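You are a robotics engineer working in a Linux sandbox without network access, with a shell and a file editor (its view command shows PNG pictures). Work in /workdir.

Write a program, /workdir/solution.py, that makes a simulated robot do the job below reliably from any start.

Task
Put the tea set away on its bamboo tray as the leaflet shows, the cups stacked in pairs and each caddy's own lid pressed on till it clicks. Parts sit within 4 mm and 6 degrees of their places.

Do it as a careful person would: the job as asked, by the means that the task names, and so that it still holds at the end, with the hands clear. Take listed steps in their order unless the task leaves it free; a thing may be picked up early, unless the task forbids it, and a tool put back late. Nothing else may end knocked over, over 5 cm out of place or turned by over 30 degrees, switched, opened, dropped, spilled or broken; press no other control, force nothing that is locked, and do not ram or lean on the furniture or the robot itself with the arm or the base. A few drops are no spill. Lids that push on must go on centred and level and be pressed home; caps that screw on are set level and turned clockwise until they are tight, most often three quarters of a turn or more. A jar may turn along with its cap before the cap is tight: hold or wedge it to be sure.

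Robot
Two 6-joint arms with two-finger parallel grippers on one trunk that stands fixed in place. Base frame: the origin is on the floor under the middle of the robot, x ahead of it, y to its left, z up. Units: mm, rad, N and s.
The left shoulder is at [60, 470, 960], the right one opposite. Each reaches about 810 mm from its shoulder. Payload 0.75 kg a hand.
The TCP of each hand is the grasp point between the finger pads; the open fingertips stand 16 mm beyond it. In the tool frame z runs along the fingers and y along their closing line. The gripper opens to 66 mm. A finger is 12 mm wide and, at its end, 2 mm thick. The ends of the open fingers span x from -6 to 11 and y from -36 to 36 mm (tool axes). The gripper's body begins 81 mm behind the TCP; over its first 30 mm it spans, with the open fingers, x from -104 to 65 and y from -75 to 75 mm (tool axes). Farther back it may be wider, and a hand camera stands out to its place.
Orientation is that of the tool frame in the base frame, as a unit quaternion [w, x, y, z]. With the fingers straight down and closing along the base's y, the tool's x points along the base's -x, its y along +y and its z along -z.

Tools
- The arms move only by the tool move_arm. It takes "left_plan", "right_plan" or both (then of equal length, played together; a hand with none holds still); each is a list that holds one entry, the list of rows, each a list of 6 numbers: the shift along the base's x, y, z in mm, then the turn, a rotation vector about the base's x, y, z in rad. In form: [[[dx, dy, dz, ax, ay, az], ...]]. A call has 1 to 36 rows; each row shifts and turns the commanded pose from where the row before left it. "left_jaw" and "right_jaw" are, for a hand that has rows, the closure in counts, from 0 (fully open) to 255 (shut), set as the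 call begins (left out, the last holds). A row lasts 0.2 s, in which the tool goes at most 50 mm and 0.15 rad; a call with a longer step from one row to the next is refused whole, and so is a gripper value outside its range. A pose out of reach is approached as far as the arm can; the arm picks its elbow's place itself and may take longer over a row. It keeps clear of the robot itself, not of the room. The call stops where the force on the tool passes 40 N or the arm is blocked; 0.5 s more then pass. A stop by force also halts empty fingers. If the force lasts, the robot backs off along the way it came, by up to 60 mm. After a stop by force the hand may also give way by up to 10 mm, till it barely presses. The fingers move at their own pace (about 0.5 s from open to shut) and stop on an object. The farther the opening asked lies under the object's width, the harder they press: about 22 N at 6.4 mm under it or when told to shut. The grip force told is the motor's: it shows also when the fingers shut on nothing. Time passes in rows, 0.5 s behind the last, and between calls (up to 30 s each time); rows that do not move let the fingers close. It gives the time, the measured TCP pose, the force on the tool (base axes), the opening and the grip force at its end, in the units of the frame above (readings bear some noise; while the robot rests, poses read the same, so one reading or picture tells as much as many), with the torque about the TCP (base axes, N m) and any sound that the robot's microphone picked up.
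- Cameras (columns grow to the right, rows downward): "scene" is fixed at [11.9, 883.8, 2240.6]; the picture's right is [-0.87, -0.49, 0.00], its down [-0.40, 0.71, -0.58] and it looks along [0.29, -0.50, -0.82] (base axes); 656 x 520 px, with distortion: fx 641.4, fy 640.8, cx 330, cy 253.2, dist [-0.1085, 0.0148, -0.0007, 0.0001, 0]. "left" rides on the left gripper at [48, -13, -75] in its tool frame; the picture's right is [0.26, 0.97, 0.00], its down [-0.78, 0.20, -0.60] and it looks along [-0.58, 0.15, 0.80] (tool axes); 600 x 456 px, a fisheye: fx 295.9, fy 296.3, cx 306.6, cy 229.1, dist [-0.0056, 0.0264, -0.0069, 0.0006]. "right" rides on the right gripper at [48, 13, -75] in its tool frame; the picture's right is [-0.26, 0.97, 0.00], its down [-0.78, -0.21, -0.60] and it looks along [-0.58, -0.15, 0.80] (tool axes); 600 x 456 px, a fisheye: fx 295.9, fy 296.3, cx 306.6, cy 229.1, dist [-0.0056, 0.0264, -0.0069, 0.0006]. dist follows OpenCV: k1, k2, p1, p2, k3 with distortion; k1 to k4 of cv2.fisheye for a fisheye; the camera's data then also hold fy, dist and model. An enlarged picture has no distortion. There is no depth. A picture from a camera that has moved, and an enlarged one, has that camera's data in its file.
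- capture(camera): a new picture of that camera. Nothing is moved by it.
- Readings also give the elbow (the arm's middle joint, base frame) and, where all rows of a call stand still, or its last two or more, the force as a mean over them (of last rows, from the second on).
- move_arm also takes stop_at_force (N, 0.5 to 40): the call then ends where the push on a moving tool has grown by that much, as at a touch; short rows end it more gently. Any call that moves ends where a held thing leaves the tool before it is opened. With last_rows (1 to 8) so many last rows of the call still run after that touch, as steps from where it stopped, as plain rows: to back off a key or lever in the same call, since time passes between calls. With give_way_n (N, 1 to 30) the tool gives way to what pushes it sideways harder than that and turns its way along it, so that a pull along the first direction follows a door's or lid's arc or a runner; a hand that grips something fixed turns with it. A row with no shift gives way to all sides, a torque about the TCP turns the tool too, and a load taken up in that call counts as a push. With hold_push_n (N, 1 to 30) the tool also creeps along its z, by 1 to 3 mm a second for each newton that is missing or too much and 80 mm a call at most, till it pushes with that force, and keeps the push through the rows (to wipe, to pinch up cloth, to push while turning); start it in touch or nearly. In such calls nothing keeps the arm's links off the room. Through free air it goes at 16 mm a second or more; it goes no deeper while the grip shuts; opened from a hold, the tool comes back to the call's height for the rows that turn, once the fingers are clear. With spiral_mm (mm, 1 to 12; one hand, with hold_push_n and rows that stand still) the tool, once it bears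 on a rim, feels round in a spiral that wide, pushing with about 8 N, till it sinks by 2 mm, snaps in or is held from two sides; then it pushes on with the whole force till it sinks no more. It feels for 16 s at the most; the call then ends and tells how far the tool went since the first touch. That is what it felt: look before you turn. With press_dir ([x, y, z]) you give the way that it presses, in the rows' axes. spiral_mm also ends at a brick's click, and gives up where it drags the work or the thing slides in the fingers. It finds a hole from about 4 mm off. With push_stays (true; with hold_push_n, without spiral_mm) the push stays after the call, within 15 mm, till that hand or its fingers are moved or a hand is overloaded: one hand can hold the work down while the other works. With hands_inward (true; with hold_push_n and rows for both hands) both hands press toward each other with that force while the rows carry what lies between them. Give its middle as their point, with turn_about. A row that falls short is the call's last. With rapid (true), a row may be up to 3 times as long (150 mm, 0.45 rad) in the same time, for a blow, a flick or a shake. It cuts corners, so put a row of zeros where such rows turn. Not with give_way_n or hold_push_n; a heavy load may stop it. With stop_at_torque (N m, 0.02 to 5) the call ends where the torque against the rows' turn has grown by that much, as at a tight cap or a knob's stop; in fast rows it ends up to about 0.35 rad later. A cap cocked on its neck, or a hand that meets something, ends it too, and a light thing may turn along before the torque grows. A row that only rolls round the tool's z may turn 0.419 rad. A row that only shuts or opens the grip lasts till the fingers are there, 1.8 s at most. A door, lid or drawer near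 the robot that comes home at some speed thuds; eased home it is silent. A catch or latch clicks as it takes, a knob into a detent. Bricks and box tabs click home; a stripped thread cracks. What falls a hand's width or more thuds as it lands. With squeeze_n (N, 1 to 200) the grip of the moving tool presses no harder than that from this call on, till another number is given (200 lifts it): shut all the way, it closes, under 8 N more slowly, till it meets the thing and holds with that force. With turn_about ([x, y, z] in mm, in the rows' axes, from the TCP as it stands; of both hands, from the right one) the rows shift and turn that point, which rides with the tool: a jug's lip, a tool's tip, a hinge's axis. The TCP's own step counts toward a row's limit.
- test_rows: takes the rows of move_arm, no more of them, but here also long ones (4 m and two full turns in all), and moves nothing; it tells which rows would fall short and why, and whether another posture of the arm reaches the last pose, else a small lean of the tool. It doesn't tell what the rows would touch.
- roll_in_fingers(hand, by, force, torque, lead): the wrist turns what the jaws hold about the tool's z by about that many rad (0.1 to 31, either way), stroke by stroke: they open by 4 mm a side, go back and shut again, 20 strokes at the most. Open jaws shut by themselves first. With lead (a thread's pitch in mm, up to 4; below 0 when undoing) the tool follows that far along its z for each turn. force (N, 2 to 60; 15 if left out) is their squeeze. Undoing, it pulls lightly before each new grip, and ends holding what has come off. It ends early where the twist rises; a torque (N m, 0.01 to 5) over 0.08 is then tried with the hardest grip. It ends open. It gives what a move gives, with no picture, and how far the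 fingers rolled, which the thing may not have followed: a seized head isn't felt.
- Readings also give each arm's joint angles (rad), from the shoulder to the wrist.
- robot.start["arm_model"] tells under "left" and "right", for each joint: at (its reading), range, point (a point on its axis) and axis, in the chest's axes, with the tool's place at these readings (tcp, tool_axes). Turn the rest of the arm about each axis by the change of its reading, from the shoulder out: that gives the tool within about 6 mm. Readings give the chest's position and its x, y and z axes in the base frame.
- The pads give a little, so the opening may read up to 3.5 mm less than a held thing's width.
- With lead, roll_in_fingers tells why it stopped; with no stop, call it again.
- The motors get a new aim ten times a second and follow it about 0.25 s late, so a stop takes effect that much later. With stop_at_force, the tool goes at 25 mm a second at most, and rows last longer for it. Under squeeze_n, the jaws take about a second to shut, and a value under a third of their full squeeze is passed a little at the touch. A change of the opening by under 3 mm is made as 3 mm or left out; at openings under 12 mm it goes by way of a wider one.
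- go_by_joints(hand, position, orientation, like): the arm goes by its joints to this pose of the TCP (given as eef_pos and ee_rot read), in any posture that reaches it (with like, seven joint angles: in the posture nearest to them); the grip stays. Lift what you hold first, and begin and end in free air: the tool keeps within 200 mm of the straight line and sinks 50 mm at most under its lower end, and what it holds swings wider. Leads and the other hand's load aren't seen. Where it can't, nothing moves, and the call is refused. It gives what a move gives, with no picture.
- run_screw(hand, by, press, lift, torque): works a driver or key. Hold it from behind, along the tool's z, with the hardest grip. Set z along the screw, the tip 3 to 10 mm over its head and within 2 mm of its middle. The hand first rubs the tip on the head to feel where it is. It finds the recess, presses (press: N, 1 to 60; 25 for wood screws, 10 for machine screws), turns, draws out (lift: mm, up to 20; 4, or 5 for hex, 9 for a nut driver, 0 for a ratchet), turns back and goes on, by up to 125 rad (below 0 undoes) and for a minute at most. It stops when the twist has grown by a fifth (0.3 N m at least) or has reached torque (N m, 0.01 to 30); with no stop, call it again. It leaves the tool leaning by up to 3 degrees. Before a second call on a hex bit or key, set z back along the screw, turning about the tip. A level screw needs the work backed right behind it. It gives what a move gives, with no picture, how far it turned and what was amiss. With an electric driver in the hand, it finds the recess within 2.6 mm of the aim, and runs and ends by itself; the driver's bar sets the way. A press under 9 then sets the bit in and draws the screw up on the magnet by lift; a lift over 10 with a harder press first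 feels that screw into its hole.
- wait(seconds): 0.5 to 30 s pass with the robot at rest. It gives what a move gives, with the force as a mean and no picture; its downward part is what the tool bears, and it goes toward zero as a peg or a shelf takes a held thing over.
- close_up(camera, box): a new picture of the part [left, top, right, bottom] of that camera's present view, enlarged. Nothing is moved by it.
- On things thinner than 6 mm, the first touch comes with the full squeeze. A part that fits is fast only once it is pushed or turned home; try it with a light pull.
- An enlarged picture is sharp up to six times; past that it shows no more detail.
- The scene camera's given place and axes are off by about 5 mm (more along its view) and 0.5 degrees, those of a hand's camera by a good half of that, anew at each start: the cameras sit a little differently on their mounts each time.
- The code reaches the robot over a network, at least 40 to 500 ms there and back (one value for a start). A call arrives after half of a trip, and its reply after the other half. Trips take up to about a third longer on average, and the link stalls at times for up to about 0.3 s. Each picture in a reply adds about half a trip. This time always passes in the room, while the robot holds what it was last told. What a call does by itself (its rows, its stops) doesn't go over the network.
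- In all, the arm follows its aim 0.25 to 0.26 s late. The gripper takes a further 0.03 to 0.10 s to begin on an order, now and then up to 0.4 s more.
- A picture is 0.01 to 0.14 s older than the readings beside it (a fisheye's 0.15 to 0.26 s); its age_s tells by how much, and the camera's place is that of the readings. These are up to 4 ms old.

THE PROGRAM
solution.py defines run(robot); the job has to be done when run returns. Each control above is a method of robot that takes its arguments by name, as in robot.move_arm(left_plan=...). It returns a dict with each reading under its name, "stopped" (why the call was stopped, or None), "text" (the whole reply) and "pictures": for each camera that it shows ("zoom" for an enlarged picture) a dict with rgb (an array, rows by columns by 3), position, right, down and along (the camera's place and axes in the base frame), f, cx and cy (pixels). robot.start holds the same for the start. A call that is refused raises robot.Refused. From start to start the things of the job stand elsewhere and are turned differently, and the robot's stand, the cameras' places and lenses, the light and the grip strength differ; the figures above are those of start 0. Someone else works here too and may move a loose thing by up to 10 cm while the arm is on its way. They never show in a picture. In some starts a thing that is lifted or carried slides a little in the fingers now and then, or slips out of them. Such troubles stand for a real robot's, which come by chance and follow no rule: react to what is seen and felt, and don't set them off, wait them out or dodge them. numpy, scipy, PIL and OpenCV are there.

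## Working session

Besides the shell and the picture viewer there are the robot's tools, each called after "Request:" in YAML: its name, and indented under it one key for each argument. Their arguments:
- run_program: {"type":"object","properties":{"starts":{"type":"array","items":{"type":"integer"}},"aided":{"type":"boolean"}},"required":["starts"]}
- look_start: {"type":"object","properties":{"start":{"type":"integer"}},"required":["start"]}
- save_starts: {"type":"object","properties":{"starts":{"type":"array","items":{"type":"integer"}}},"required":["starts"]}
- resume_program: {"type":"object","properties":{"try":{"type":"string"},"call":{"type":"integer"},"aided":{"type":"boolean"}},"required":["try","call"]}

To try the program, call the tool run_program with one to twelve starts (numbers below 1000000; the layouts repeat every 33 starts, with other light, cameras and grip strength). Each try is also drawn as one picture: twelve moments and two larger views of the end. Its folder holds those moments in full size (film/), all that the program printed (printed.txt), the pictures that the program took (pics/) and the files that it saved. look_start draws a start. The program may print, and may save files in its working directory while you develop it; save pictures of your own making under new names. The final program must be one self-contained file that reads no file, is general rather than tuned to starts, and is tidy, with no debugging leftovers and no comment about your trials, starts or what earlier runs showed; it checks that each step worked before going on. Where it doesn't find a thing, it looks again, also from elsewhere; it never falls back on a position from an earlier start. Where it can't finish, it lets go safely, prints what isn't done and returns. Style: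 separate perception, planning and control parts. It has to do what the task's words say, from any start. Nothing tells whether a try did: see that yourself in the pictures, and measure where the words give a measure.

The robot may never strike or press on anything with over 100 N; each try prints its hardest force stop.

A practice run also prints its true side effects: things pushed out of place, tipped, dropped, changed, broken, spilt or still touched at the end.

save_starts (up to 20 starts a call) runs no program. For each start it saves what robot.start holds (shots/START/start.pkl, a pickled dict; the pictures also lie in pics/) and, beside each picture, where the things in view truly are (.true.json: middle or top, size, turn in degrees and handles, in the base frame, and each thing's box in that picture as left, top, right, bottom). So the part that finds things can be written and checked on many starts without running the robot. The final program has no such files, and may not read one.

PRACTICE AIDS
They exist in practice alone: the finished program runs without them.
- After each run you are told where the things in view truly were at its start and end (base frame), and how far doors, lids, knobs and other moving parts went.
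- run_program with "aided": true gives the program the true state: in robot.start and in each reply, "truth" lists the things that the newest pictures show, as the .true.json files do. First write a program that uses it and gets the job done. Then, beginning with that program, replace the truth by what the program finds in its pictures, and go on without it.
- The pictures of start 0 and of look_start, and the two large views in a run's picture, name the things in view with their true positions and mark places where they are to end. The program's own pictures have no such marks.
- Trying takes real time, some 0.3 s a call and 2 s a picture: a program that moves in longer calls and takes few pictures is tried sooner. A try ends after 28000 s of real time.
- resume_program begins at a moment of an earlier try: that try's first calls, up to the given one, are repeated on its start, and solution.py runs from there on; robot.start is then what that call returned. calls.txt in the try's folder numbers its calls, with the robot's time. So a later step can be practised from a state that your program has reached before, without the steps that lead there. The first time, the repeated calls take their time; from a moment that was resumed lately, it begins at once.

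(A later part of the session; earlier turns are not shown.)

```bash
cd /workdir && cat runs/014*/out.txt; python -c "
import numpy as np,glob
A=np.loadtxt(glob.glob('runs/014*/out.txt')[0]);np.set_printoptions(precision=1,suppress=True,linewidth=150);print(A.mean(0));print(A.std(0))"
```

```text
  0.0   1.1  -0.6  -0.4   2.2   0.3   0.4   0.2   0.3   0.4   0.2   0.0  -0.2   0.4  -1.0  -2.2  -0.3  -2.4
 35.0   1.9   0.9   0.3  -2.1   0.8   1.1  -2.5  -0.2  -0.6   0.3   2.0  -1.9  -0.2  -0.4  -0.5   0.4  -1.5
  0.0   1.6  -1.9  -1.1  -0.2  -1.4  -0.0   2.2  -0.3  -0.2   0.5   2.0   0.2   1.0  -1.1   0.6   0.2   0.7
  0.0   0.9   1.4  -0.7   0.6  -0.9  -0.6  -2.6   0.2   0.0  -2.0   1.0  -0.5   0.1  -0.7  -0.2   0.5   0.0
 35.0   1.8   0.8  -0.5  -3.6  -1.7   0.5   0.5  -0.1  -0.2  -1.8   2.0   1.8  -0.2   0.3   1.0   0.0   0.1
 10.0   1.1   0.1   1.3   3.5   0.8   0.4   3.1  -0.2   0.5   1.0   1.0   0.4   0.3   1.1   0.6  -0.5   1.5
 20.0   2.0  -1.7  -0.3  -1.0   0.6   0.0  -1.7   0.2  -0.1   1.4   2.0   0.5   0.9  -1.4  -0.4   0.2  -0.4
 10.0   1.5  -0.4   0.1   0.4  -0.6  -0.4   2.0  -0.4   0.7  -1.2   4.0   1.2   0.8   1.3   0.1  -0.9   1.1
 10.0   0.8  -0.1   0.7   1.0  -0.6   0.4   0.1  -0.6  -0.1  -0.1   2.0   0.5   0.2   2.0   1.0  -0.1   0.9
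 20.0   1.9  -0.8  -0.5  -1.5   0.2  -0.4  -1.1   0.2  -0.4  -1.1   0.0   0.1  -0.5   0.0  -0.3   1.2   0.4
 35.0   1.8   1.8   0.4  -1.0   0.4   1.2   1.7  -0.1  -0.5   0.5   2.0  -0.3   0.3   1.3   0.7  -0.6   0.2
 10.0   1.3   0.3  -0.3   3.9   0.6  -0.8   2.7   0.3  -0.3   1.4   1.0  -0.4  -0.3   0.1  -1.6  -1.4  -1.4
  0.0   1.6  -0.7   0.6   0.8  -0.2   0.4   1.1  -0.2   0.4   1.1   0.0   0.1  -1.6   0.1   0.6  -0.5  -0.9
  0.0   0.7   0.7  -1.1   1.0  -1.9   0.6  -2.4   0.1  -0.3   2.1   3.0   0.7   0.5   1.5   0.9   0.5   3.8
 20.0   1.9  -0.9   0.4   0.2  -0.5   1.3   0.7  -0.4  -0.1  -1.0   3.0   1.8   0.1   1.4   1.3  -0.9   0.3
 10.0   1.5  -2.6  -0.5   0.5  -0.8   0.6   0.8   0.1   0.0   0.5   4.0  -0.0  -0.4   0.2   0.4  -0.8  -0.3
[13.4  1.5 -0.2 -0.1  0.3 -0.3  0.3  0.3 -0.1 -0.   0.1  1.8  0.2  0.1  0.3  0.1 -0.2  0.1]
[12.5  0.4  1.2  0.7  1.9  0.9  0.6  1.8  0.3  0.4  1.2  1.2  0.9  0.6  1.   0.9  0.7  1.4]
```

```bash
cd /workdir && wc -l src/*.py && cat mk.sh && ls dev runs
```

```text
  102 src/00_head.py
  250 src/10_shapes.py
  111 src/15_kin.py
  253 src/20_vision.py
   99 src/25_find.py
  120 src/26_parts.py
   46 src/27_clutter.py
   22 src/28_obstacles.py
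   23 src/29_world.py
   48 src/30_plan.py
  129 src/32_grasp.py
   35 src/34_route.py
  123 src/40_control.py
  231 src/50_task.py
 1592 total
#!/bin/sh
cd /workdir; python - "$@" <<'PY'
import glob,sys
parts=[open(f).read().strip('\n') for f in sorted(glob.glob('src/*.py'))]+[open('dev/%s.py'%a).read().strip('\n') for a in sys.argv[1:]]
open('solution.py','w').write('\n\n\n'.join(parts)+'\n')
PY
python -c "import ast;ast.parse(open('solution.py').read())"
dev:
cal007.pkl
gripview.py
h.py
lib.py
meas.py
sheet.py
t1.py
t10.py
t11.py
t12.py
t13.py
t14.py
t15.py
t16.py
t17.py
t18.py
t19.py
t2.py
t20.py
t21.py
t22.py
t3.py
t4.py
t5.py
t6.py
t7.py
t8.py
t9.py
tr.py
traymeas.py
x1.py
x2.py
x3.py
x4.py
x5.py
x6.py

runs:
002_start1
004_start4
005_start4
006_start4
006_start6
007_start0
007_start1
007_start4
008_start1
009_start1
010_start13
010_start26
011_start2
011_start21
011_start24
011_start28
011_start30
011_start5
012_start2
012_start28
013_start2
014_start2
```

```bash
cd /workdir && cat src/00_head.py src/10_shapes.py src/15_kin.py
```

```text
"""Puts the tea set away on its bamboo tray in the order of the leaflet.

Units are mm, rad, N and s. A pose is a 4 x 4 matrix. The file has four parts:
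shapes, perception, planning and control.
"""
import copy
import functools
import itertools
from dataclasses import dataclass, field

import cv2
import numpy as np
from scipy import ndimage
from scipy.spatial import ConvexHull
from scipy.spatial.transform import Rotation

TABLE_Z = 740.0
DEG = np.pi / 180
UP = np.array([0.0, 0.0, 1.0])


# ---------------------------------------------------------------- geometry

def unit(v):
    v = np.asarray(v, float)
    return v / np.maximum(np.linalg.norm(v, axis=-1, keepdims=True), 1e-12)


def wrap(angle):
    return (angle + np.pi) % (2 * np.pi) - np.pi


def rotation(vector):
    return Rotation.from_rotvec(vector).as_matrix()


def rotation_vector(matrix):
    return Rotation.from_matrix(matrix).as_rotvec()


def make_pose(position=(0, 0, 0), axes=None):
    pose = np.tile(np.eye(4), (*np.shape(position)[:-1], 1, 1))
    pose[..., :3, 3] = position
    if axes is not None:
        pose[..., :3, :3] = axes
    return pose


def upright(x, y, z, yaw=0.0):
    return make_pose((x, y, z), rotation(UP * yaw))


def inverse(pose):
    return make_pose(-pose[:3, :3].T @ pose[:3, 3], pose[:3, :3].T)


def apply(pose, points):
    """The points moved by a pose, or by each of an array of poses."""
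    shift = pose[:3, 3] if pose.ndim == 2 else pose[..., None, :3, 3]
    return np.asarray(points, float) @ np.swapaxes(pose[..., :3, :3], -1, -2) + shift


def nudged(pose, step):
    """The pose shifted by step[:3] and turned about its own origin by step[3:]."""
    return make_pose(pose[:3, 3] + step[:3], rotation(step[3:]) @ pose[:3, :3])


def lifted(pose, height):
    return make_pose(UP * height) @ pose


def difference(pose, other):
    """The step that nudges other onto pose."""
    return np.r_[pose[:3, 3] - other[:3, 3], rotation_vector(pose[:3, :3] @ other[:3, :3].T)]


def carried(lever):
    """The matrix that turns a pose step into the step of a pose carried along at this lever."""
    matrix = np.eye(6)
    matrix[:3, 3:] = np.cross(np.eye(3), lever).T
    return matrix


def turn_between(a, b):
    """The smallest rotation that takes direction a to direction b."""
    axis = np.cross(a, b)
    return rotation(unit(axis) * np.arctan2(np.linalg.norm(axis), np.dot(a, b)))


def yaw_of(pose):
    return np.arctan2(pose[1, 0] - pose[0, 1], pose[0, 0] + pose[1, 1])


def tilt_of(pose):
    return np.arccos(np.clip(pose[2, 2], -1, 1))


def spread(shift, turn):
    """A covariance of pose steps from the standard deviations of shift and turn."""
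    return np.diag(np.r_[np.broadcast_to(shift, 3), np.broadcast_to(turn, 3)] ** 2)


# ------------------------------------------------------------------ shapes
# A solid can trace rays and list the curves that may show as edges. Colours
# are as seen beside cloth of the colour CLOTH; SHINY has no colour of its own.

CLOTH = (92, 117, 91)
SHINY = (np.nan,) * 3


def sampled_lines(starts, ends, step):
    points, tangents = [np.zeros((0, 3))], [np.zeros((0, 3))]
    for a, b in zip(starts, ends):
        count = max(1, round(np.linalg.norm(b - a) / step))
        points.append(a + (b - a) * ((np.arange(count) + 0.5) / count)[:, None])
        tangents.append(np.tile(unit(b - a), (count, 1)))
    return np.vstack(points), np.vstack(tangents)


class Turned:
    """A solid of revolution from rows of radius, height and the colour of the face that follows."""

    def __init__(self, rows):
        self.profile = np.array([row[:2] for row in rows], float)
        self.colours = np.array([row[2] for row in rows[:-1]], float)

    def trace(self, eye, rays):
        (r0, z0), (dr, dz) = self.profile[:-1].T, np.diff(self.profile, axis=0).T
        k0, k1 = dz * r0 + (eye[2] - z0) * dr, rays[:, 2:] * dr
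        a = dz ** 2 * (rays[:, :1] ** 2 + rays[:, 1:2] ** 2) - k1 ** 2
        b = dz ** 2 * (rays[:, :2] @ eye[:2])[:, None] - k0 * k1
        c = dz ** 2 * (eye[:2] @ eye[:2]) - k0 ** 2
        with np.errstate(invalid="ignore", divide="ignore"):
            root = np.where(dz == 0, 0.0, np.sqrt(b * b - a * c))
            depth = np.stack([(-b - root) / a, (-b + root) / a])
            r = np.hypot(eye[0] + depth * rays[:, :1], eye[1] + depth * rays[:, 1:2])
            z = eye[2] + depth * rays[:, 2:]
            along = ((r - r0) * dr + (z - z0) * dz) / (dr ** 2 + dz ** 2)
            off = np.abs((r - r0) * dz - (z - z0) * dr)
            depth = np.where((depth > 0) & (along >= 0) & (along <= 1) & (off < 0.05), depth, np.inf).min(0)
        face = depth.argmin(1)
        return depth.min(1), face, self.colours[face]

    def curves(self, eye, step):
        points, tangents = [], []
        for r, z in self.profile[self.profile[:, 0] > 0]:
            angle = np.linspace(0, 2 * np.pi, max(6, round(2 * np.pi * r / step)), endpoint=False)
            points.append(np.c_[r * np.cos(angle), r * np.sin(angle), np.full_like(angle, z)])
            tangents.append(np.c_[-np.sin(angle), np.cos(angle), np.zeros_like(angle)])
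        starts, ends = [], []
        for (r0, z0), (r1, z1) in zip(self.profile[:-1], self.profile[1:]):
            if z1 > z0:
                cosine = (r0 - (r1 - r0) * (z0 - eye[2]) / (z1 - z0)) / max(np.hypot(*eye[:2]), 1e-6)
                for side in (1, -1) if abs(cosine) < 1 else ():
                    angle = np.arctan2(eye[1], eye[0]) + side * np.arccos(cosine)
                    starts.append(np.array([r0 * np.cos(angle), r0 * np.sin(angle), z0]))
                    ends.append(np.array([r1 * np.cos(angle), r1 * np.sin(angle), z1]))
        line_points, line_tangents = sampled_lines(starts, ends, step)
        return np.vstack(points + [line_points]), np.vstack(tangents + [line_tangents])


class Block:
    """The convex hull of some corners; faces that look up have the first colour."""

    def __init__(self, corners, top, side):
        corners = np.array(corners, float)
        hull = ConvexHull(corners)
        self.planes, face = np.unique(hull.equations.round(4), axis=0, return_inverse=True)
        self.colours = np.where(self.planes[:, 2:3] > 0.9, top, side).astype(float)
        creases = {tuple(sorted(np.delete(hull.simplices[i], k))) for i in range(len(face)) for k in range(3)
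                   if face[i] != face[hull.neighbors[i, k]]}
        self.creases = corners[np.array(sorted(creases))]

    def trace(self, eye, rays):
        slope = rays @ self.planes[:, :3].T
        depth = -(self.planes[:, :3] @ eye + self.planes[:, 3]) / np.where(slope == 0, 1e-12, slope)
        entry = np.where(slope < 0, depth, -np.inf)
        first, face = entry.max(1), entry.argmax(1)
        hit = (first > 0) & (first < np.where(slope >= 0, depth, np.inf).min(1))
        return np.where(hit, first, np.inf), face, self.colours[face]

    def curves(self, eye, step):
        return sampled_lines(self.creases[:, 0], self.creases[:, 1], step)


class Board(Block):
    """A block with round recesses in its top, each given as (x, y, Turned)."""

    def __init__(self, corners, top, side, recesses):
        super().__init__(corners, top, side)
        self.recesses = [(np.array([x, y, 0.0]), solid) for x, y, solid in recesses]

    def trace(self, eye, rays):
        depth, face, colour = super().trace(eye, rays)
        on_top = np.isfinite(depth) & (self.planes[face, 2] > 0.9)
        spot = eye + rays * np.where(on_top, depth, 0)[:, None]
        for centre, solid in self.recesses:
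            inside = on_top & (np.hypot(*(spot - centre)[:, :2].T) < solid.profile[-1, 0] - 0.01)
            if inside.any():
                depth[inside], inner, colour[inside] = solid.trace(eye - centre, rays[inside])
                face[inside] = inner + len(self.planes)
        return depth, face, colour

    def curves(self, eye, step):
        found = [super().curves(eye, step)]
        for centre, solid in self.recesses:
            points, tangents = solid.curves(eye - centre, step)
            found.append((points + centre, tangents))
        return np.vstack([f[0] for f in found]), np.vstack([f[1] for f in found])


def box_corners(xs, ys, zs):
    return list(itertools.product(xs, ys, zs))


def tube(path, radius, colour):
    """Cylinders along a path of (x, z) points, each with its pose."""
    path = np.array([(x, 0, z) for x, z in path], float)
    solids = []
    for a, b in zip(path[:-1], path[1:]):
        length = np.linalg.norm(b - a)
        rows = [(0, -0.5, colour), (radius, -0.5, colour), (radius, length + 0.5, colour), (0, length + 0.5, colour)]
        solids.append((Turned(rows), make_pose(a, turn_between(UP, unit(b - a)))))
    return solids


@dataclass(eq=False)
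class Shape:
    """Solids with their poses; the origin is the middle of the underside."""
    solids: list
    radius: float
    height: float
    rim: tuple = ()         # the height and the radii of the circles by which it is found
    grip: tuple = ()        # how far down the fingers reach on it, its width there and their opening beforehand
    posts: list = None      # upright cylinders that hold all of it, each as x, radius and top
    reach: float = 0.0      # how far it extends from its axis with whatever stands out
    lip: float = 0.0        # how far the rim is drawn out along x
    directed: bool = False  # whether its turn about the axis shows

    def __post_init__(self):
        self.reach = self.reach or self.radius
        self.posts = [(0, self.radius, self.height)] if self.posts is None else self.posts

    def drawn_out(self, points):
        angle = np.arctan2(points[:, 1], points[:, 0])
        rise = np.clip((points[:, 2] - self.height + 12) / 12, 0, 1)
        bulge = self.lip * rise ** 2 * np.exp(-(angle / LIP_WIDTH) ** 2)
        return points + bulge[:, None] * np.c_[np.cos(angle), np.sin(angle), np.zeros_like(angle)]


def turned_shape(rows, extra=(), **more):
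    solid = Turned(rows)
    return Shape([(solid, np.eye(4)), *extra], *solid.profile.max(0), **more)


CLAY, CLAY_TOP, CLAY_INSIDE = (68, 49, 38), (116, 80, 68), (34, 15, 10)
CHINA, CHINA_TOP, CHINA_INSIDE = (104, 112, 102), (188, 193, 182), (105, 107, 99)
BAMBOO, BAMBOO_SIDE, BAMBOO_FLOOR = (179, 142, 83), (72, 55, 26), (140, 105, 58)
LACQUER = {"green": ((26, 55, 32), (45, 96, 63)), "red": ((80, 29, 19), (150, 47, 41))}
LIP_WIDTH = 0.27

POT = turned_shape(
    [(0, 0, CLAY), (27, 0, CLAY), (29, 2.5, CLAY), (29, 37, CLAY), (27.5, 41, CLAY), (24.2, 46, CLAY),
     (24.2, 50, CLAY_TOP), (21.2, 50, CLAY_INSIDE), (21.2, 4, CLAY_INSIDE), (0, 4, None)],
    tube([(-29, 36), (-42, 36), (-48, 32), (-49.5, 27), (-48, 22), (-42, 18), (-29, 18)], 3, CLAY)
    + tube([(29, 27), (41, 35), (46, 49)], 3.8, CLAY), rim=(50, 21.2, 24.2), grip=(23, 58, 66), reach=53,
    posts=[(0, 29, 42), (0, 25, 50), (-34, 5, 40), (-41, 5, 40), (-48, 5, 38), (33, 6, 38), (40, 5, 46), (46, 5, 52)], directed=True)
PITCHER = turned_shape(
    [(0, 0, CHINA), (24.5, 0, CHINA), (27, 3, CHINA), (27, 48, CHINA), (26, 55, CHINA), (27, 62, CHINA_TOP),
     (24.6, 62, CHINA_INSIDE), (24, 4, CHINA_INSIDE), (0, 4, None)], rim=(62, 24.6, 27), grip=(36, 54, 66), posts=[(0, 27, 62), (24, 9, 62)], reach=33, lip=5, directed=True)
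INFUSER = turned_shape(
    [(0, 0, SHINY), (18.5, 0, SHINY), (20.2, 2, SHINY), (20.2, 31, SHINY), (24, 31, SHINY), (24, 39, SHINY),
     (17.4, 39, SHINY), (17.4, 2, SHINY), (0, 2, None)], rim=(39, 17.4, 24), grip=(30.5, 48, 62))
POT_LID = turned_shape(
    [(0, 0, CLAY), (16.2, 0, CLAY), (16.2, 7, CLAY), (24, 7, CLAY), (24, 9.5, CLAY_TOP), (5, 13, CLAY),
     (5, 16, CLAY), (8, 17, CLAY), (8, 24, CLAY_TOP), (6, 26, CLAY_TOP), (0, 26, None)], rim=(9, 24), grip=(14.5, 16, 34), posts=[(0, 24, 11), (0, 8, 26)])
CUP = turned_shape(
    [(0, 0, CHINA_INSIDE), (17.5, 0, CHINA_INSIDE), (18.8, 2, CHINA_INSIDE), (18.8, 8, CHINA_INSIDE), (23, 9, CHINA),
     (23, 24.8, (35, 50, 70)), (23, 27.8, CHINA), (23, 32, CHINA_TOP), (20, 32, CHINA_INSIDE),
     (20, 10, CHINA_INSIDE), (0, 4, None)], rim=(32, 20, 23), grip=(19, 46, 60))
CADDY = {name: turned_shape(
    [(0, 0, side), (21, 0, side), (22, 1, side), (22, 50, top), (18.5, 50, SHINY), (18.5, 61.5, SHINY),
     (17.5, 62, SHINY), (17.5, 2, SHINY), (0, 2, None)], rim=(62, 18), grip=(34, 44, 58)) for name, (side, top) in LACQUER.items()}
CADDY_LID = {name: turned_shape(
    [(0, 13, side), (19.5, 13, side), (19.5, 0, side), (22.3, 0, side), (22.3, 15, top), (21.3, 16, top),
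     (0, 16, None)], rim=(15, 22.3), grip=(4, 44.6, 58)) for name, (side, top) in LACQUER.items()}

TRAY_TOP, RECESS_FLOOR = 26.0, 11.0
RECESSES = {"pot": (-55, 38, 30.2), "pitcher": (65, 38, 28.2), "outer cup": (-90.3, -44, 24.2),
            "inner cup": (-27.6, -44, 24.2), "green caddy": (33, -44, 23.2), "red caddy": (93.2, -44, 23.2)}
FELT = {"green caddy": (40, 100, 66), "red caddy": (130, 40, 42)}


@dataclass
class Seat:
    """Where the leaflet puts a part: in its recess, or on another part."""
    shape: Shape
    base: str = None            # the part that it stands on
    rise: float = RECESS_FLOOR  # the height of its underside over that of the base or the tray
    depth: float = TRAY_TOP - RECESS_FLOOR  # how far it sinks in
    yaw: float = 0.0
    pressed: bool = False


STEPS = [{"pot": Seat(POT), "pitcher": Seat(PITCHER, yaw=np.pi)},
         {"infuser": Seat(INFUSER, "pot", 19, 31)},
         {"pot lid": Seat(POT_LID, "infuser", 32, 7)},
         {f"{place} cup": Seat(CUP) for place in ("outer", "inner")},
         {f"{place} top cup": Seat(CUP, f"{place} cup", 24, 8) for place in ("outer", "inner")},
         {f"{name} caddy": Seat(CADDY[name]) for name in LACQUER},
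         {f"{name} lid": Seat(CADDY_LID[name], f"{name} caddy", 50, 12, pressed=True) for name in LACQUER}]
SEATS = {name: seat for step in STEPS for name, seat in step.items()}
PARTS = {name: seat.shape for name, seat in SEATS.items()}


def recess(name):
    x, y, r = RECESSES[name]
    return x, y, Turned([(0, RECESS_FLOOR, FELT.get(name, BAMBOO_FLOOR)), (r, RECESS_FLOOR, BAMBOO_SIDE),
                         (r, TRAY_TOP - 1, BAMBOO), (r + 1, TRAY_TOP, None)])


TRAY_HALF = np.array([127.0, 82.0])
TRAY = Shape([(Board(box_corners((-127, 127), (-82, 82), (0, TRAY_TOP)), BAMBOO, BAMBOO_SIDE,
                     [recess(name) for name in RECESSES]), np.eye(4))], 152, TRAY_TOP, posts=[], directed=True)

# Cross-sections of a finger: z in the tool frame, its span in x, and its span in y beyond half the opening.
FINGER_SECTIONS = [(16, -2.5, 8.5, 0, 1.5), (0, -8, 12.5, 1.3, 7.5), (-16, -13, 17, 3, 15),
                   (-36, -20, 23, 4.5, 24), (-44, -23, 29, 5, 26), (-58, -26, 30, 6, 27), (-77, -18, 22, 8, 27)]
DARK = (35, 35, 35)
FINGER = {side: Shape([(Block([(x, side * y, z) for z, x0, x1, y0, y1 in FINGER_SECTIONS
                               for x in (x0, x1) for y in (y0, y1)], DARK, DARK), np.eye(4))], 100, 0)
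          for side in (1, -1)}


@dataclass(eq=False)
class Body:
    shape: Shape
    pose: np.ndarray
    name: str = ""

    @property
    def position(self):
        return self.pose[:3, 3]

    def at(self, pose):
        return Body(self.shape, pose, self.name)


def finger_bodies(tool, opening):
    return [Body(FINGER[side], tool @ make_pose((0, side * opening / 2, 0)), "finger") for side in (1, -1)]


# -------------------------------------------------------------------- arms
# Joints are counted the same way on both arms: waist, shoulder, elbow, forearm roll, wrist pitch, wrist roll.

HANDS = ("left", "right")
SHOULDER = {"left": np.array([60.0, 470.0, 960.0]), "right": np.array([60.0, -470.0, 960.0])}
UPPER_ARM, UPPER_ARM_BEND, FOREARM, WRIST = 305.8, 0.196, 300.0, 199.7


def about(axis, angle):
    """Rotations about the axis with this index, by one angle or an array of them."""
    first, second = (axis + 1) % 3, (axis + 2) % 3
    matrix = np.zeros((*np.shape(angle), 3, 3))
    matrix[..., axis, axis] = 1
    matrix[..., first, first] = matrix[..., second, second] = np.cos(angle)
    matrix[..., second, first], matrix[..., first, second] = np.sin(angle), -np.sin(angle)
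    return matrix


def about_y(angle):
    return about(1, angle)


def about_z(angle):
    return about(2, angle)


def hand_axes(heading, lean):
    """Tool axes with a level closing line and the fingers leaning from straight down toward the heading."""
    return about_z(heading) @ about_y(np.pi - lean)


def arm_chain(hand, q):
    """The tool pose, and a point on each joint's axis with that axis."""
    waist = about_z(q[0])
    elbow = SHOULDER[hand] + UPPER_ARM * (waist @ about_y(q[1] + UPPER_ARM_BEND))[:, 2]
    forearm = waist @ about_y(q[1] + q[2]) @ about_z(q[3])
    wrist = elbow + FOREARM * forearm[:, 2]
    axes = forearm @ about_y(q[4]) @ about_z(q[5])
    points = np.array([SHOULDER[hand], SHOULDER[hand], elbow, wrist, wrist, wrist])
    directions = np.array([UP, waist[:, 1], waist[:, 1], forearm[:, 2], forearm[:, 1], axes[:, 2]])
    return make_pose(wrist + WRIST * axes[:, 2], axes), points, directions


def tool_at(hand, q):
    return arm_chain(hand, q)[0]


def joint_motions(hand, q, point):
    """The pose step at a point on the tool for a unit turn of each joint: 6 by 6."""
    _, points, directions = arm_chain(hand, q)
    return np.c_[np.cross(directions, point - points), directions].T


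def droop(hand, q):
    """How far the arm's weight draws each joint from its command."""
    tool, points, directions = arm_chain(hand, q)
    weights = np.array([points[2], points[3], points[3] + 100 * tool[:3, 2] + 22 * tool[:3, 0]])
    levers = np.einsum("jwi,ji->jw", np.cross(weights - points[:, None], -UP), directions)
    return (levers * [[0, 0, 0], [60, 18, 0], [0, 3, 17], [0, 0, 12], [0, 0, 77], [0, 0, 0]]).sum(1) * 1e-6


def joints_for(hand, tool):
    """Joints, elbow up, that give a tool pose or an array of them; out of reach they stretch toward it."""
    x, y, z = np.moveaxis(tool[..., :3, 3] - WRIST * tool[..., :3, 2] - SHOULDER[hand], -1, 0)
    span = np.minimum(np.sqrt(x * x + y * y + z * z), UPPER_ARM + FOREARM - 1e-3)
    at_shoulder = np.arccos(np.clip((UPPER_ARM ** 2 + span ** 2 - FOREARM ** 2) / (2 * UPPER_ARM * span), -1, 1))
    at_elbow = np.arccos(np.clip((span ** 2 - UPPER_ARM ** 2 - FOREARM ** 2) / (2 * UPPER_ARM * FOREARM), -1, 1))
    waist, shoulder = np.arctan2(y, x), np.arctan2(np.hypot(x, y), z) - at_shoulder - UPPER_ARM_BEND
    elbow = at_elbow + UPPER_ARM_BEND
    rest = about_y(-shoulder - elbow) @ about_z(-waist) @ tool[..., :3, :3]
    return np.stack([waist, shoulder, elbow, np.arctan2(rest[..., 1, 2], rest[..., 0, 2]),
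                     np.arccos(np.clip(rest[..., 2, 2], -1, 1)), np.arctan2(rest[..., 2, 1], -rest[..., 2, 0])], -1)


class ArmModel:
    """How an arm truly stands at given joint readings.

    Its values are the joints' offsets, the shift and tilt of its stand, and those of the camera on its mount.
    """
    SPREAD = np.repeat([0.05, 0.05, 6.0, 0.007, 3.5, 0.006], 3)

    def __init__(self, hand, mount):
        self.hand, self.told_mount = hand, mount
        self.set(np.zeros(18))

    def set(self, values):
        self.values, self.offsets = values, values[:6]
        self.stand = nudged(make_pose(SHOULDER[self.hand]), values[6:12]) @ make_pose(-SHOULDER[self.hand])
        self.mount = nudged(self.told_mount, values[12:])

    def tool(self, q):
        return self.stand @ tool_at(self.hand, q + self.offsets)

    def camera(self, q):
        return self.tool(q) @ self.mount

    def joints(self, tool):
        return joints_for(self.hand, inverse(self.stand) @ tool) - self.offsets

    def leeway(self, tool):
        """By how much the joints keep clear of their stops, of full stretch and of a straight wrist; negative if not."""
        q = self.joints(tool)
        low = [-2.0, -1.5, UPPER_ARM_BEND + max(0.22, 0.2 - self.offsets[2]), -1.7, 0.14, -2.85]
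        return (np.minimum(q - low, [2.0, 1.205, 2.8, 1.7, 2.1, 2.85] - q) * [1, 1.5, 0.5, 1, 0.5, 1]).min(-1)

    def camera_gradient(self, q):
        """How the camera's pose changes with the values: 6 by 18."""
        tool = self.tool(q)
        eye = apply(tool, self.mount[:3, 3])
        return np.hstack([joint_motions(self.hand, q + self.offsets, eye), carried(eye - SHOULDER[self.hand]),
                          np.kron(np.eye(2), tool[:3, :3])])
```

```bash
cd /workdir && cat src/20_vision.py
```

```text
# -------------------------------------------------------------- perception

def sample(image, pixels):
    """Bilinear samples at an array of pixel positions."""
    flat = pixels.reshape(-1, 2).astype(np.float32)
    padded = np.vstack([flat, np.zeros((1024 - len(flat) % 1024, 2), np.float32)]).reshape(-1, 1024, 2)
    values = cv2.remap(image, padded, None, cv2.INTER_LINEAR, borderMode=cv2.BORDER_REPLICATE)
    return values.reshape(-1, *image.shape[2:])[:len(flat)].reshape(*pixels.shape[:-1], *image.shape[2:])


def balanced(rgb):
    """The picture with its brightness and colour cast set so that the cloth has the colour CLOTH."""
    colours = cv2.GaussianBlur(rgb, (0, 0), 1.5)[::4, ::4].reshape(-1, 3)
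    red, green, blue = colours.T
    cloth = (green > 45) & (green > 1.1 * red) & (green > 1.08 * blue) & (green < 1.6 * red)
    return rgb * np.float32(CLOTH / np.median(colours[cloth], axis=0)) if cloth.sum() > 300 else rgb


class Picture:
    """A picture of a hand's fisheye camera, with the arm's joints and the grip's opening when it was taken."""

    def __init__(self, data, model, q, opening):
        self.rgb = balanced(data["rgb"].astype(np.float32))
        self.size = np.array(self.rgb.shape[1::-1])
        self.focal = np.array([data["f"], data["fy"]])
        self.centre = np.array([data["cx"], data["cy"]])
        self.distortion = [*data["dist"][::-1], 1]
        self.model, self.q, self.opening = model, q, opening
        self._blurred = {}
        self.place()

    def place(self, pose=None):
        """Puts the camera at a pose, or else where the arm's model has it."""
        self.pose = self.model.camera(self.q) if pose is None else pose
        self.eye = self.pose[:3, 3]
        self.tool = self.pose @ inverse(self.model.mount)
        self.fingers = finger_bodies(self.tool, self.opening)

    def blurred(self, sigma):
        if sigma not in self._blurred:
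            self._blurred[sigma] = cv2.GaussianBlur(self.rgb, (0, 0), sigma)
        return self._blurred[sigma]

    def _radius(self, angle):
        return angle * np.polyval(self.distortion, angle ** 2)

    def project(self, points):
        local = (points - self.eye) @ self.pose[:3, :3]
        off_axis = np.maximum(np.hypot(local[..., 0], local[..., 1]), 1e-9)
        scale = self._radius(np.minimum(np.arctan2(off_axis, local[..., 2]), 1.6)) / off_axis
        return local[..., :2] * scale[..., None] * self.focal + self.centre

    def rays(self, pixels):
        plane = (pixels - self.centre) / self.focal
        angles = np.linspace(0, 1.4, 700)
        angle = np.interp(np.linalg.norm(plane, axis=-1), self._radius(angles), angles)[..., None]
        return np.concatenate([unit(plane) * np.sin(angle), np.cos(angle)], -1) @ self.pose[:3, :3].T

    def shows(self, pixels):
        u, v = pixels[..., 0], pixels[..., 1]
        return ((u > 4) & (u < self.size[0] - 5) & (v > 4) & (v < 0.88 * self.size[1])
                & (np.hypot(u - self.centre[0], v - self.centre[1]) < 1.04 * self.focal[0]))

    def gradient(self, points):
        """How the pixels of points change with their position: points by 2 by 3."""
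        return np.stack([(self.project(points + d) - self.project(points - d)) / 0.1 for d in np.eye(3) * 0.05], -1)

    def pixels_per_mm(self, point):
        return self.focal[0] / np.linalg.norm(point - self.eye)

    def look_at(self, points, behind=(), sigma=0.7):
        """The colours at points, and whether they are in view past the fingers and the bodies given."""
        coarse = np.mgrid[:self.size[1]:4, :self.size[0]:4][::-1].transpose(1, 2, 0)
        owner = trace([*self.fingers, *behind], self.eye, self.rays(coarse).reshape(-1, 3))[1]
        covered = cv2.dilate(np.float32(owner >= 0).reshape(coarse.shape[:2]), np.ones((3, 3)))
        pixels = self.project(points)
        return sample(self.blurred(sigma), pixels), self.shows(pixels) & (sample(covered, pixels / 4) < 0.3)


def trace(bodies, eye, rays):
    """Depth, body index, face and colour that the rays meet; the cloth has the index -1."""
    depth, owner, face = np.full(len(rays), np.inf), np.full(len(rays), -1), np.zeros(len(rays), int)
    colour = np.tile(np.array(CLOTH, float), (len(rays), 1))
    for index, body in enumerate(bodies):
        half = body.shape.height / 2
        middle = apply(body.pose, UP * half) - eye
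        near = np.flatnonzero(middle @ middle - (rays @ middle) ** 2 < (body.shape.reach + 1) ** 2 + half ** 2)
        for number, (solid, pose) in enumerate(body.shape.solids if len(near) else ()):
            pose = body.pose @ pose
            d, f, c = solid.trace(apply(inverse(pose), eye), rays[near] @ pose[:3, :3])
            closer = d < depth[near]
            hit = near[closer]
            depth[hit], owner[hit], face[hit], colour[hit] = d[closer], index, f[closer] + 100 * number, c[closer]
    return depth, owner, face, colour


@dataclass
class Edges:
    """Points on edges that should show, with the edges' directions and the colour step across each."""
    points: np.ndarray
    tangents: np.ndarray
    contrast: np.ndarray

    def __len__(self):
        return len(self.points)

    def __getitem__(self, which):
        return Edges(self.points[which], self.tangents[which], self.contrast[which])

    def moved(self, motion):
        return Edges(apply(motion, self.points), self.tangents @ motion[:3, :3].T, self.contrast)

    def in_picture(self, picture):
        """Their pixels and normals."""
        pixels = picture.project(self.points)
        along = unit(picture.project(self.points + 0.05 * self.tangents) - pixels)
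        return pixels, along[:, ::-1] * [1, -1]

    def response(self, steps):
        """Colour steps (points by any by 3) measured against the expected ones, in grey levels."""
        signed = np.einsum("n...c,nc->n...", steps, unit(np.nan_to_num(self.contrast)))
        shiny = np.isnan(self.contrast[:, 0])
        signed[shiny] = np.linalg.norm(steps[shiny], axis=-1) - 5
        return signed

    def strength(self):
        """The response at which an edge counts as clearly there."""
        return np.clip(0.25 * np.nan_to_num(np.linalg.norm(self.contrast, axis=1), nan=90), 9, 25)


def joined(many):
    return Edges(*(np.vstack([getattr(edges, name) for edges in many]) for name in ("points", "tangents", "contrast")))


def body_edges(picture, body, others, spacing):
    step = max(0.8, spacing / picture.pixels_per_mm(body.position))
    found = []
    for solid, pose in body.shape.solids:
        points, tangents = solid.curves(apply(inverse(body.pose @ pose), picture.eye), step)
        found.append(Edges(points, tangents, np.zeros_like(points)).moved(body.pose @ pose))
    edges = joined(found)
    edges = edges[picture.shows(picture.project(edges.points))]
    if not len(edges):
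        return edges
    pixels, normals = edges.in_picture(picture)
    offsets = np.array([-2.5, -0.15, 0.15, 2.5])[:, None, None]
    rays = picture.rays(pixels + offsets * normals).reshape(-1, 3)
    traced = trace([body, *picture.fingers, *others], picture.eye, rays)
    depth, owner, face, colour = (t.reshape(4, len(edges), *t.shape[1:]) for t in traced)
    distance = np.linalg.norm(edges.points - picture.eye, axis=1)
    on_body = ((owner[1:3] == 0) & (np.abs(depth[1:3] - distance) < 4)).any(0)
    edges.contrast = colour[2] - colour[1]
    faint = ((owner[1] == owner[2]) & (face[1] == face[2])) | (np.linalg.norm(edges.contrast, axis=1) < 20)
    on_finger = (owner == 1) | (owner == 2)
    edges.contrast[on_finger[1:3].any(0)] = np.nan
    edges = edges[on_body & ~faint & ~(on_finger & (depth < distance)).any(0)]
    if body.shape.lip:
        own = edges.moved(inverse(body.pose))
        points = body.shape.drawn_out(own.points)
        tangents = unit(body.shape.drawn_out(own.points + 0.05 * own.tangents) - points)
        edges = Edges(points, tangents, own.contrast).moved(body.pose)
    return edges


def visible_edges(picture, bodies, others, spacing=4.0):
    return joined([body_edges(picture, body, [b for b in [*bodies, *others] if b is not body], spacing)
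                   for body in bodies])


def edge_scores(picture, edges, pixels, normals, sigma):
    """Per edge point and trial, how well an edge shows there: -1 to 1. Pixels are points by trials by 2."""
    image, across = picture.blurred(sigma), 1.2 * max(sigma, 1.0) * normals[:, None]
    response = edges.response(sample(image, pixels + across) - sample(image, pixels - across))
    return np.tanh(response / (edges.strength()[:, None] * max(1.0, sigma ** 0.5))) * picture.shows(pixels)


def pose_gradient(picture, points, origin):
    """How the pixels of points change with a step of the pose that carries them: points by 2 by 6."""
    shift = picture.gradient(points)
    return np.concatenate([shift, np.cross((points - origin)[:, None], shift)], -1)


def search(picture, edges, origin, covariance, trials=1200):
    """The pose step about origin that best lays the edges on the picture's, from coarse to fine."""
    if len(edges) < 12:
        return np.zeros(6)
    random = np.random.default_rng(1)
    edges = edges[random.permutation(len(edges))[:200]]
    pixels, normals = edges.in_picture(picture)
    root = np.linalg.cholesky(covariance + 1e-12 * np.eye(6))
    motion = pose_gradient(picture, edges.points, origin) @ root
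    gains, modes = np.linalg.eigh(np.einsum("nia,nib->ab", motion, motion) / len(motion))
    gains = np.sqrt(np.maximum(gains, 1e-12))
    best, width = np.zeros((1, 6)), np.ones(6)
    for sigma in (5.0, 3.0, 1.8, 1.0):
        if sigma > 1.0 and sigma > 0.4 * gains.max():
            continue
        steps = best[random.integers(len(best), size=trials)] + (random.normal(size=(trials, 6)) * width) @ modes.T
        steps[:len(best)] = best
        moved = pixels[:, None] + (motion @ steps.T).transpose(0, 2, 1)
        score = edge_scores(picture, edges, moved, normals, sigma).mean(0) - 0.004 * (steps ** 2).sum(1)
        best, width = steps[np.argsort(-score)[:12]], np.minimum(0.7 * sigma / gains, 0.6)
    return root @ best[0]


def nearest_edges(picture, edges, pixels, normals, window):
    """For each point the offset along its normal to the likeliest edge, and how clear that is (0 to 1)."""
    offsets = np.arange(-window - 1.5, window + 1.51, 0.5)
    colours = sample(picture.blurred(0.7), pixels[:, None] + offsets[:, None] * normals[:, None])
    response, offsets = edges.response(colours[:, 4:] - colours[:, :-4]), offsets[2:-2]
    left, middle, right = response[:, :-2], response[:, 1:-1], response[:, 2:]
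    clear = np.where((middle >= left) & (middle > right), np.maximum(middle, 0) / edges.strength()[:, None], 0)
    pick = (np.sqrt(clear) * np.exp(-0.7 * (offsets[1:-1] / window) ** 2)).argmax(1)
    row = np.arange(len(pick))
    left, middle, right, clear = left[row, pick], middle[row, pick], right[row, pick], clear[row, pick]
    fine = 0.25 * (left - right) / np.minimum(left - 2 * middle + right, -1e-6)
    return offsets[1:-1][pick] + np.clip(fine, -0.25, 0.25), np.clip(2 * clear - 0.7, 0, 1)


@dataclass
class Fit:
    pose: np.ndarray
    covariance: np.ndarray
    support: float = 0.0    # the share of the expected edge points that were found
    count: int = 0          # how many were expected


EDGE_NOISE = 1.2


def fit_pose(picture, bodies, others, covariance, wide=True):
    """Fits the pose of the first body to the picture's edges; the rest of the bodies move along with it."""
    prior = pose = bodies[0].pose
    belief = np.linalg.inv(covariance + 1e-12 * np.eye(6))
    if wide:
        pose = nudged(prior, search(picture, visible_edges(picture, bodies, others, 6.0), prior[:3, 3], covariance))
    for window, renew in ((4, True), (3, False), (2, True), (2, False)):
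        if renew:
            moved = [body.at(pose @ inverse(prior) @ body.pose) for body in bodies]
            outline = visible_edges(picture, moved, others).moved(inverse(pose))
            if len(outline) < 12:
                return Fit(prior, covariance)
        edges = outline.moved(pose)
        pixels, normals = edges.in_picture(picture)
        miss, clear = nearest_edges(picture, edges, pixels, normals, window)
        rows = np.einsum("ni,nij->nj", normals, pose_gradient(picture, edges.points, pose[:3, 3]))
        step, pull = np.zeros(6), belief @ difference(prior, pose)
        for scale in np.array([0.6, 0.4, 0.3, 0.3]) * window:
            trust = clear / (1 + ((miss - rows @ step) / scale) ** 2) ** 2 / EDGE_NOISE ** 2
            information = belief + (rows.T * trust) @ rows
            step = np.linalg.solve(information, pull + rows.T @ (trust * miss))
        pose = nudged(pose, step)
    return Fit(pose, np.linalg.inv(information), np.mean((np.abs(miss - rows @ step) < 1.1) * clear), len(edges))
```

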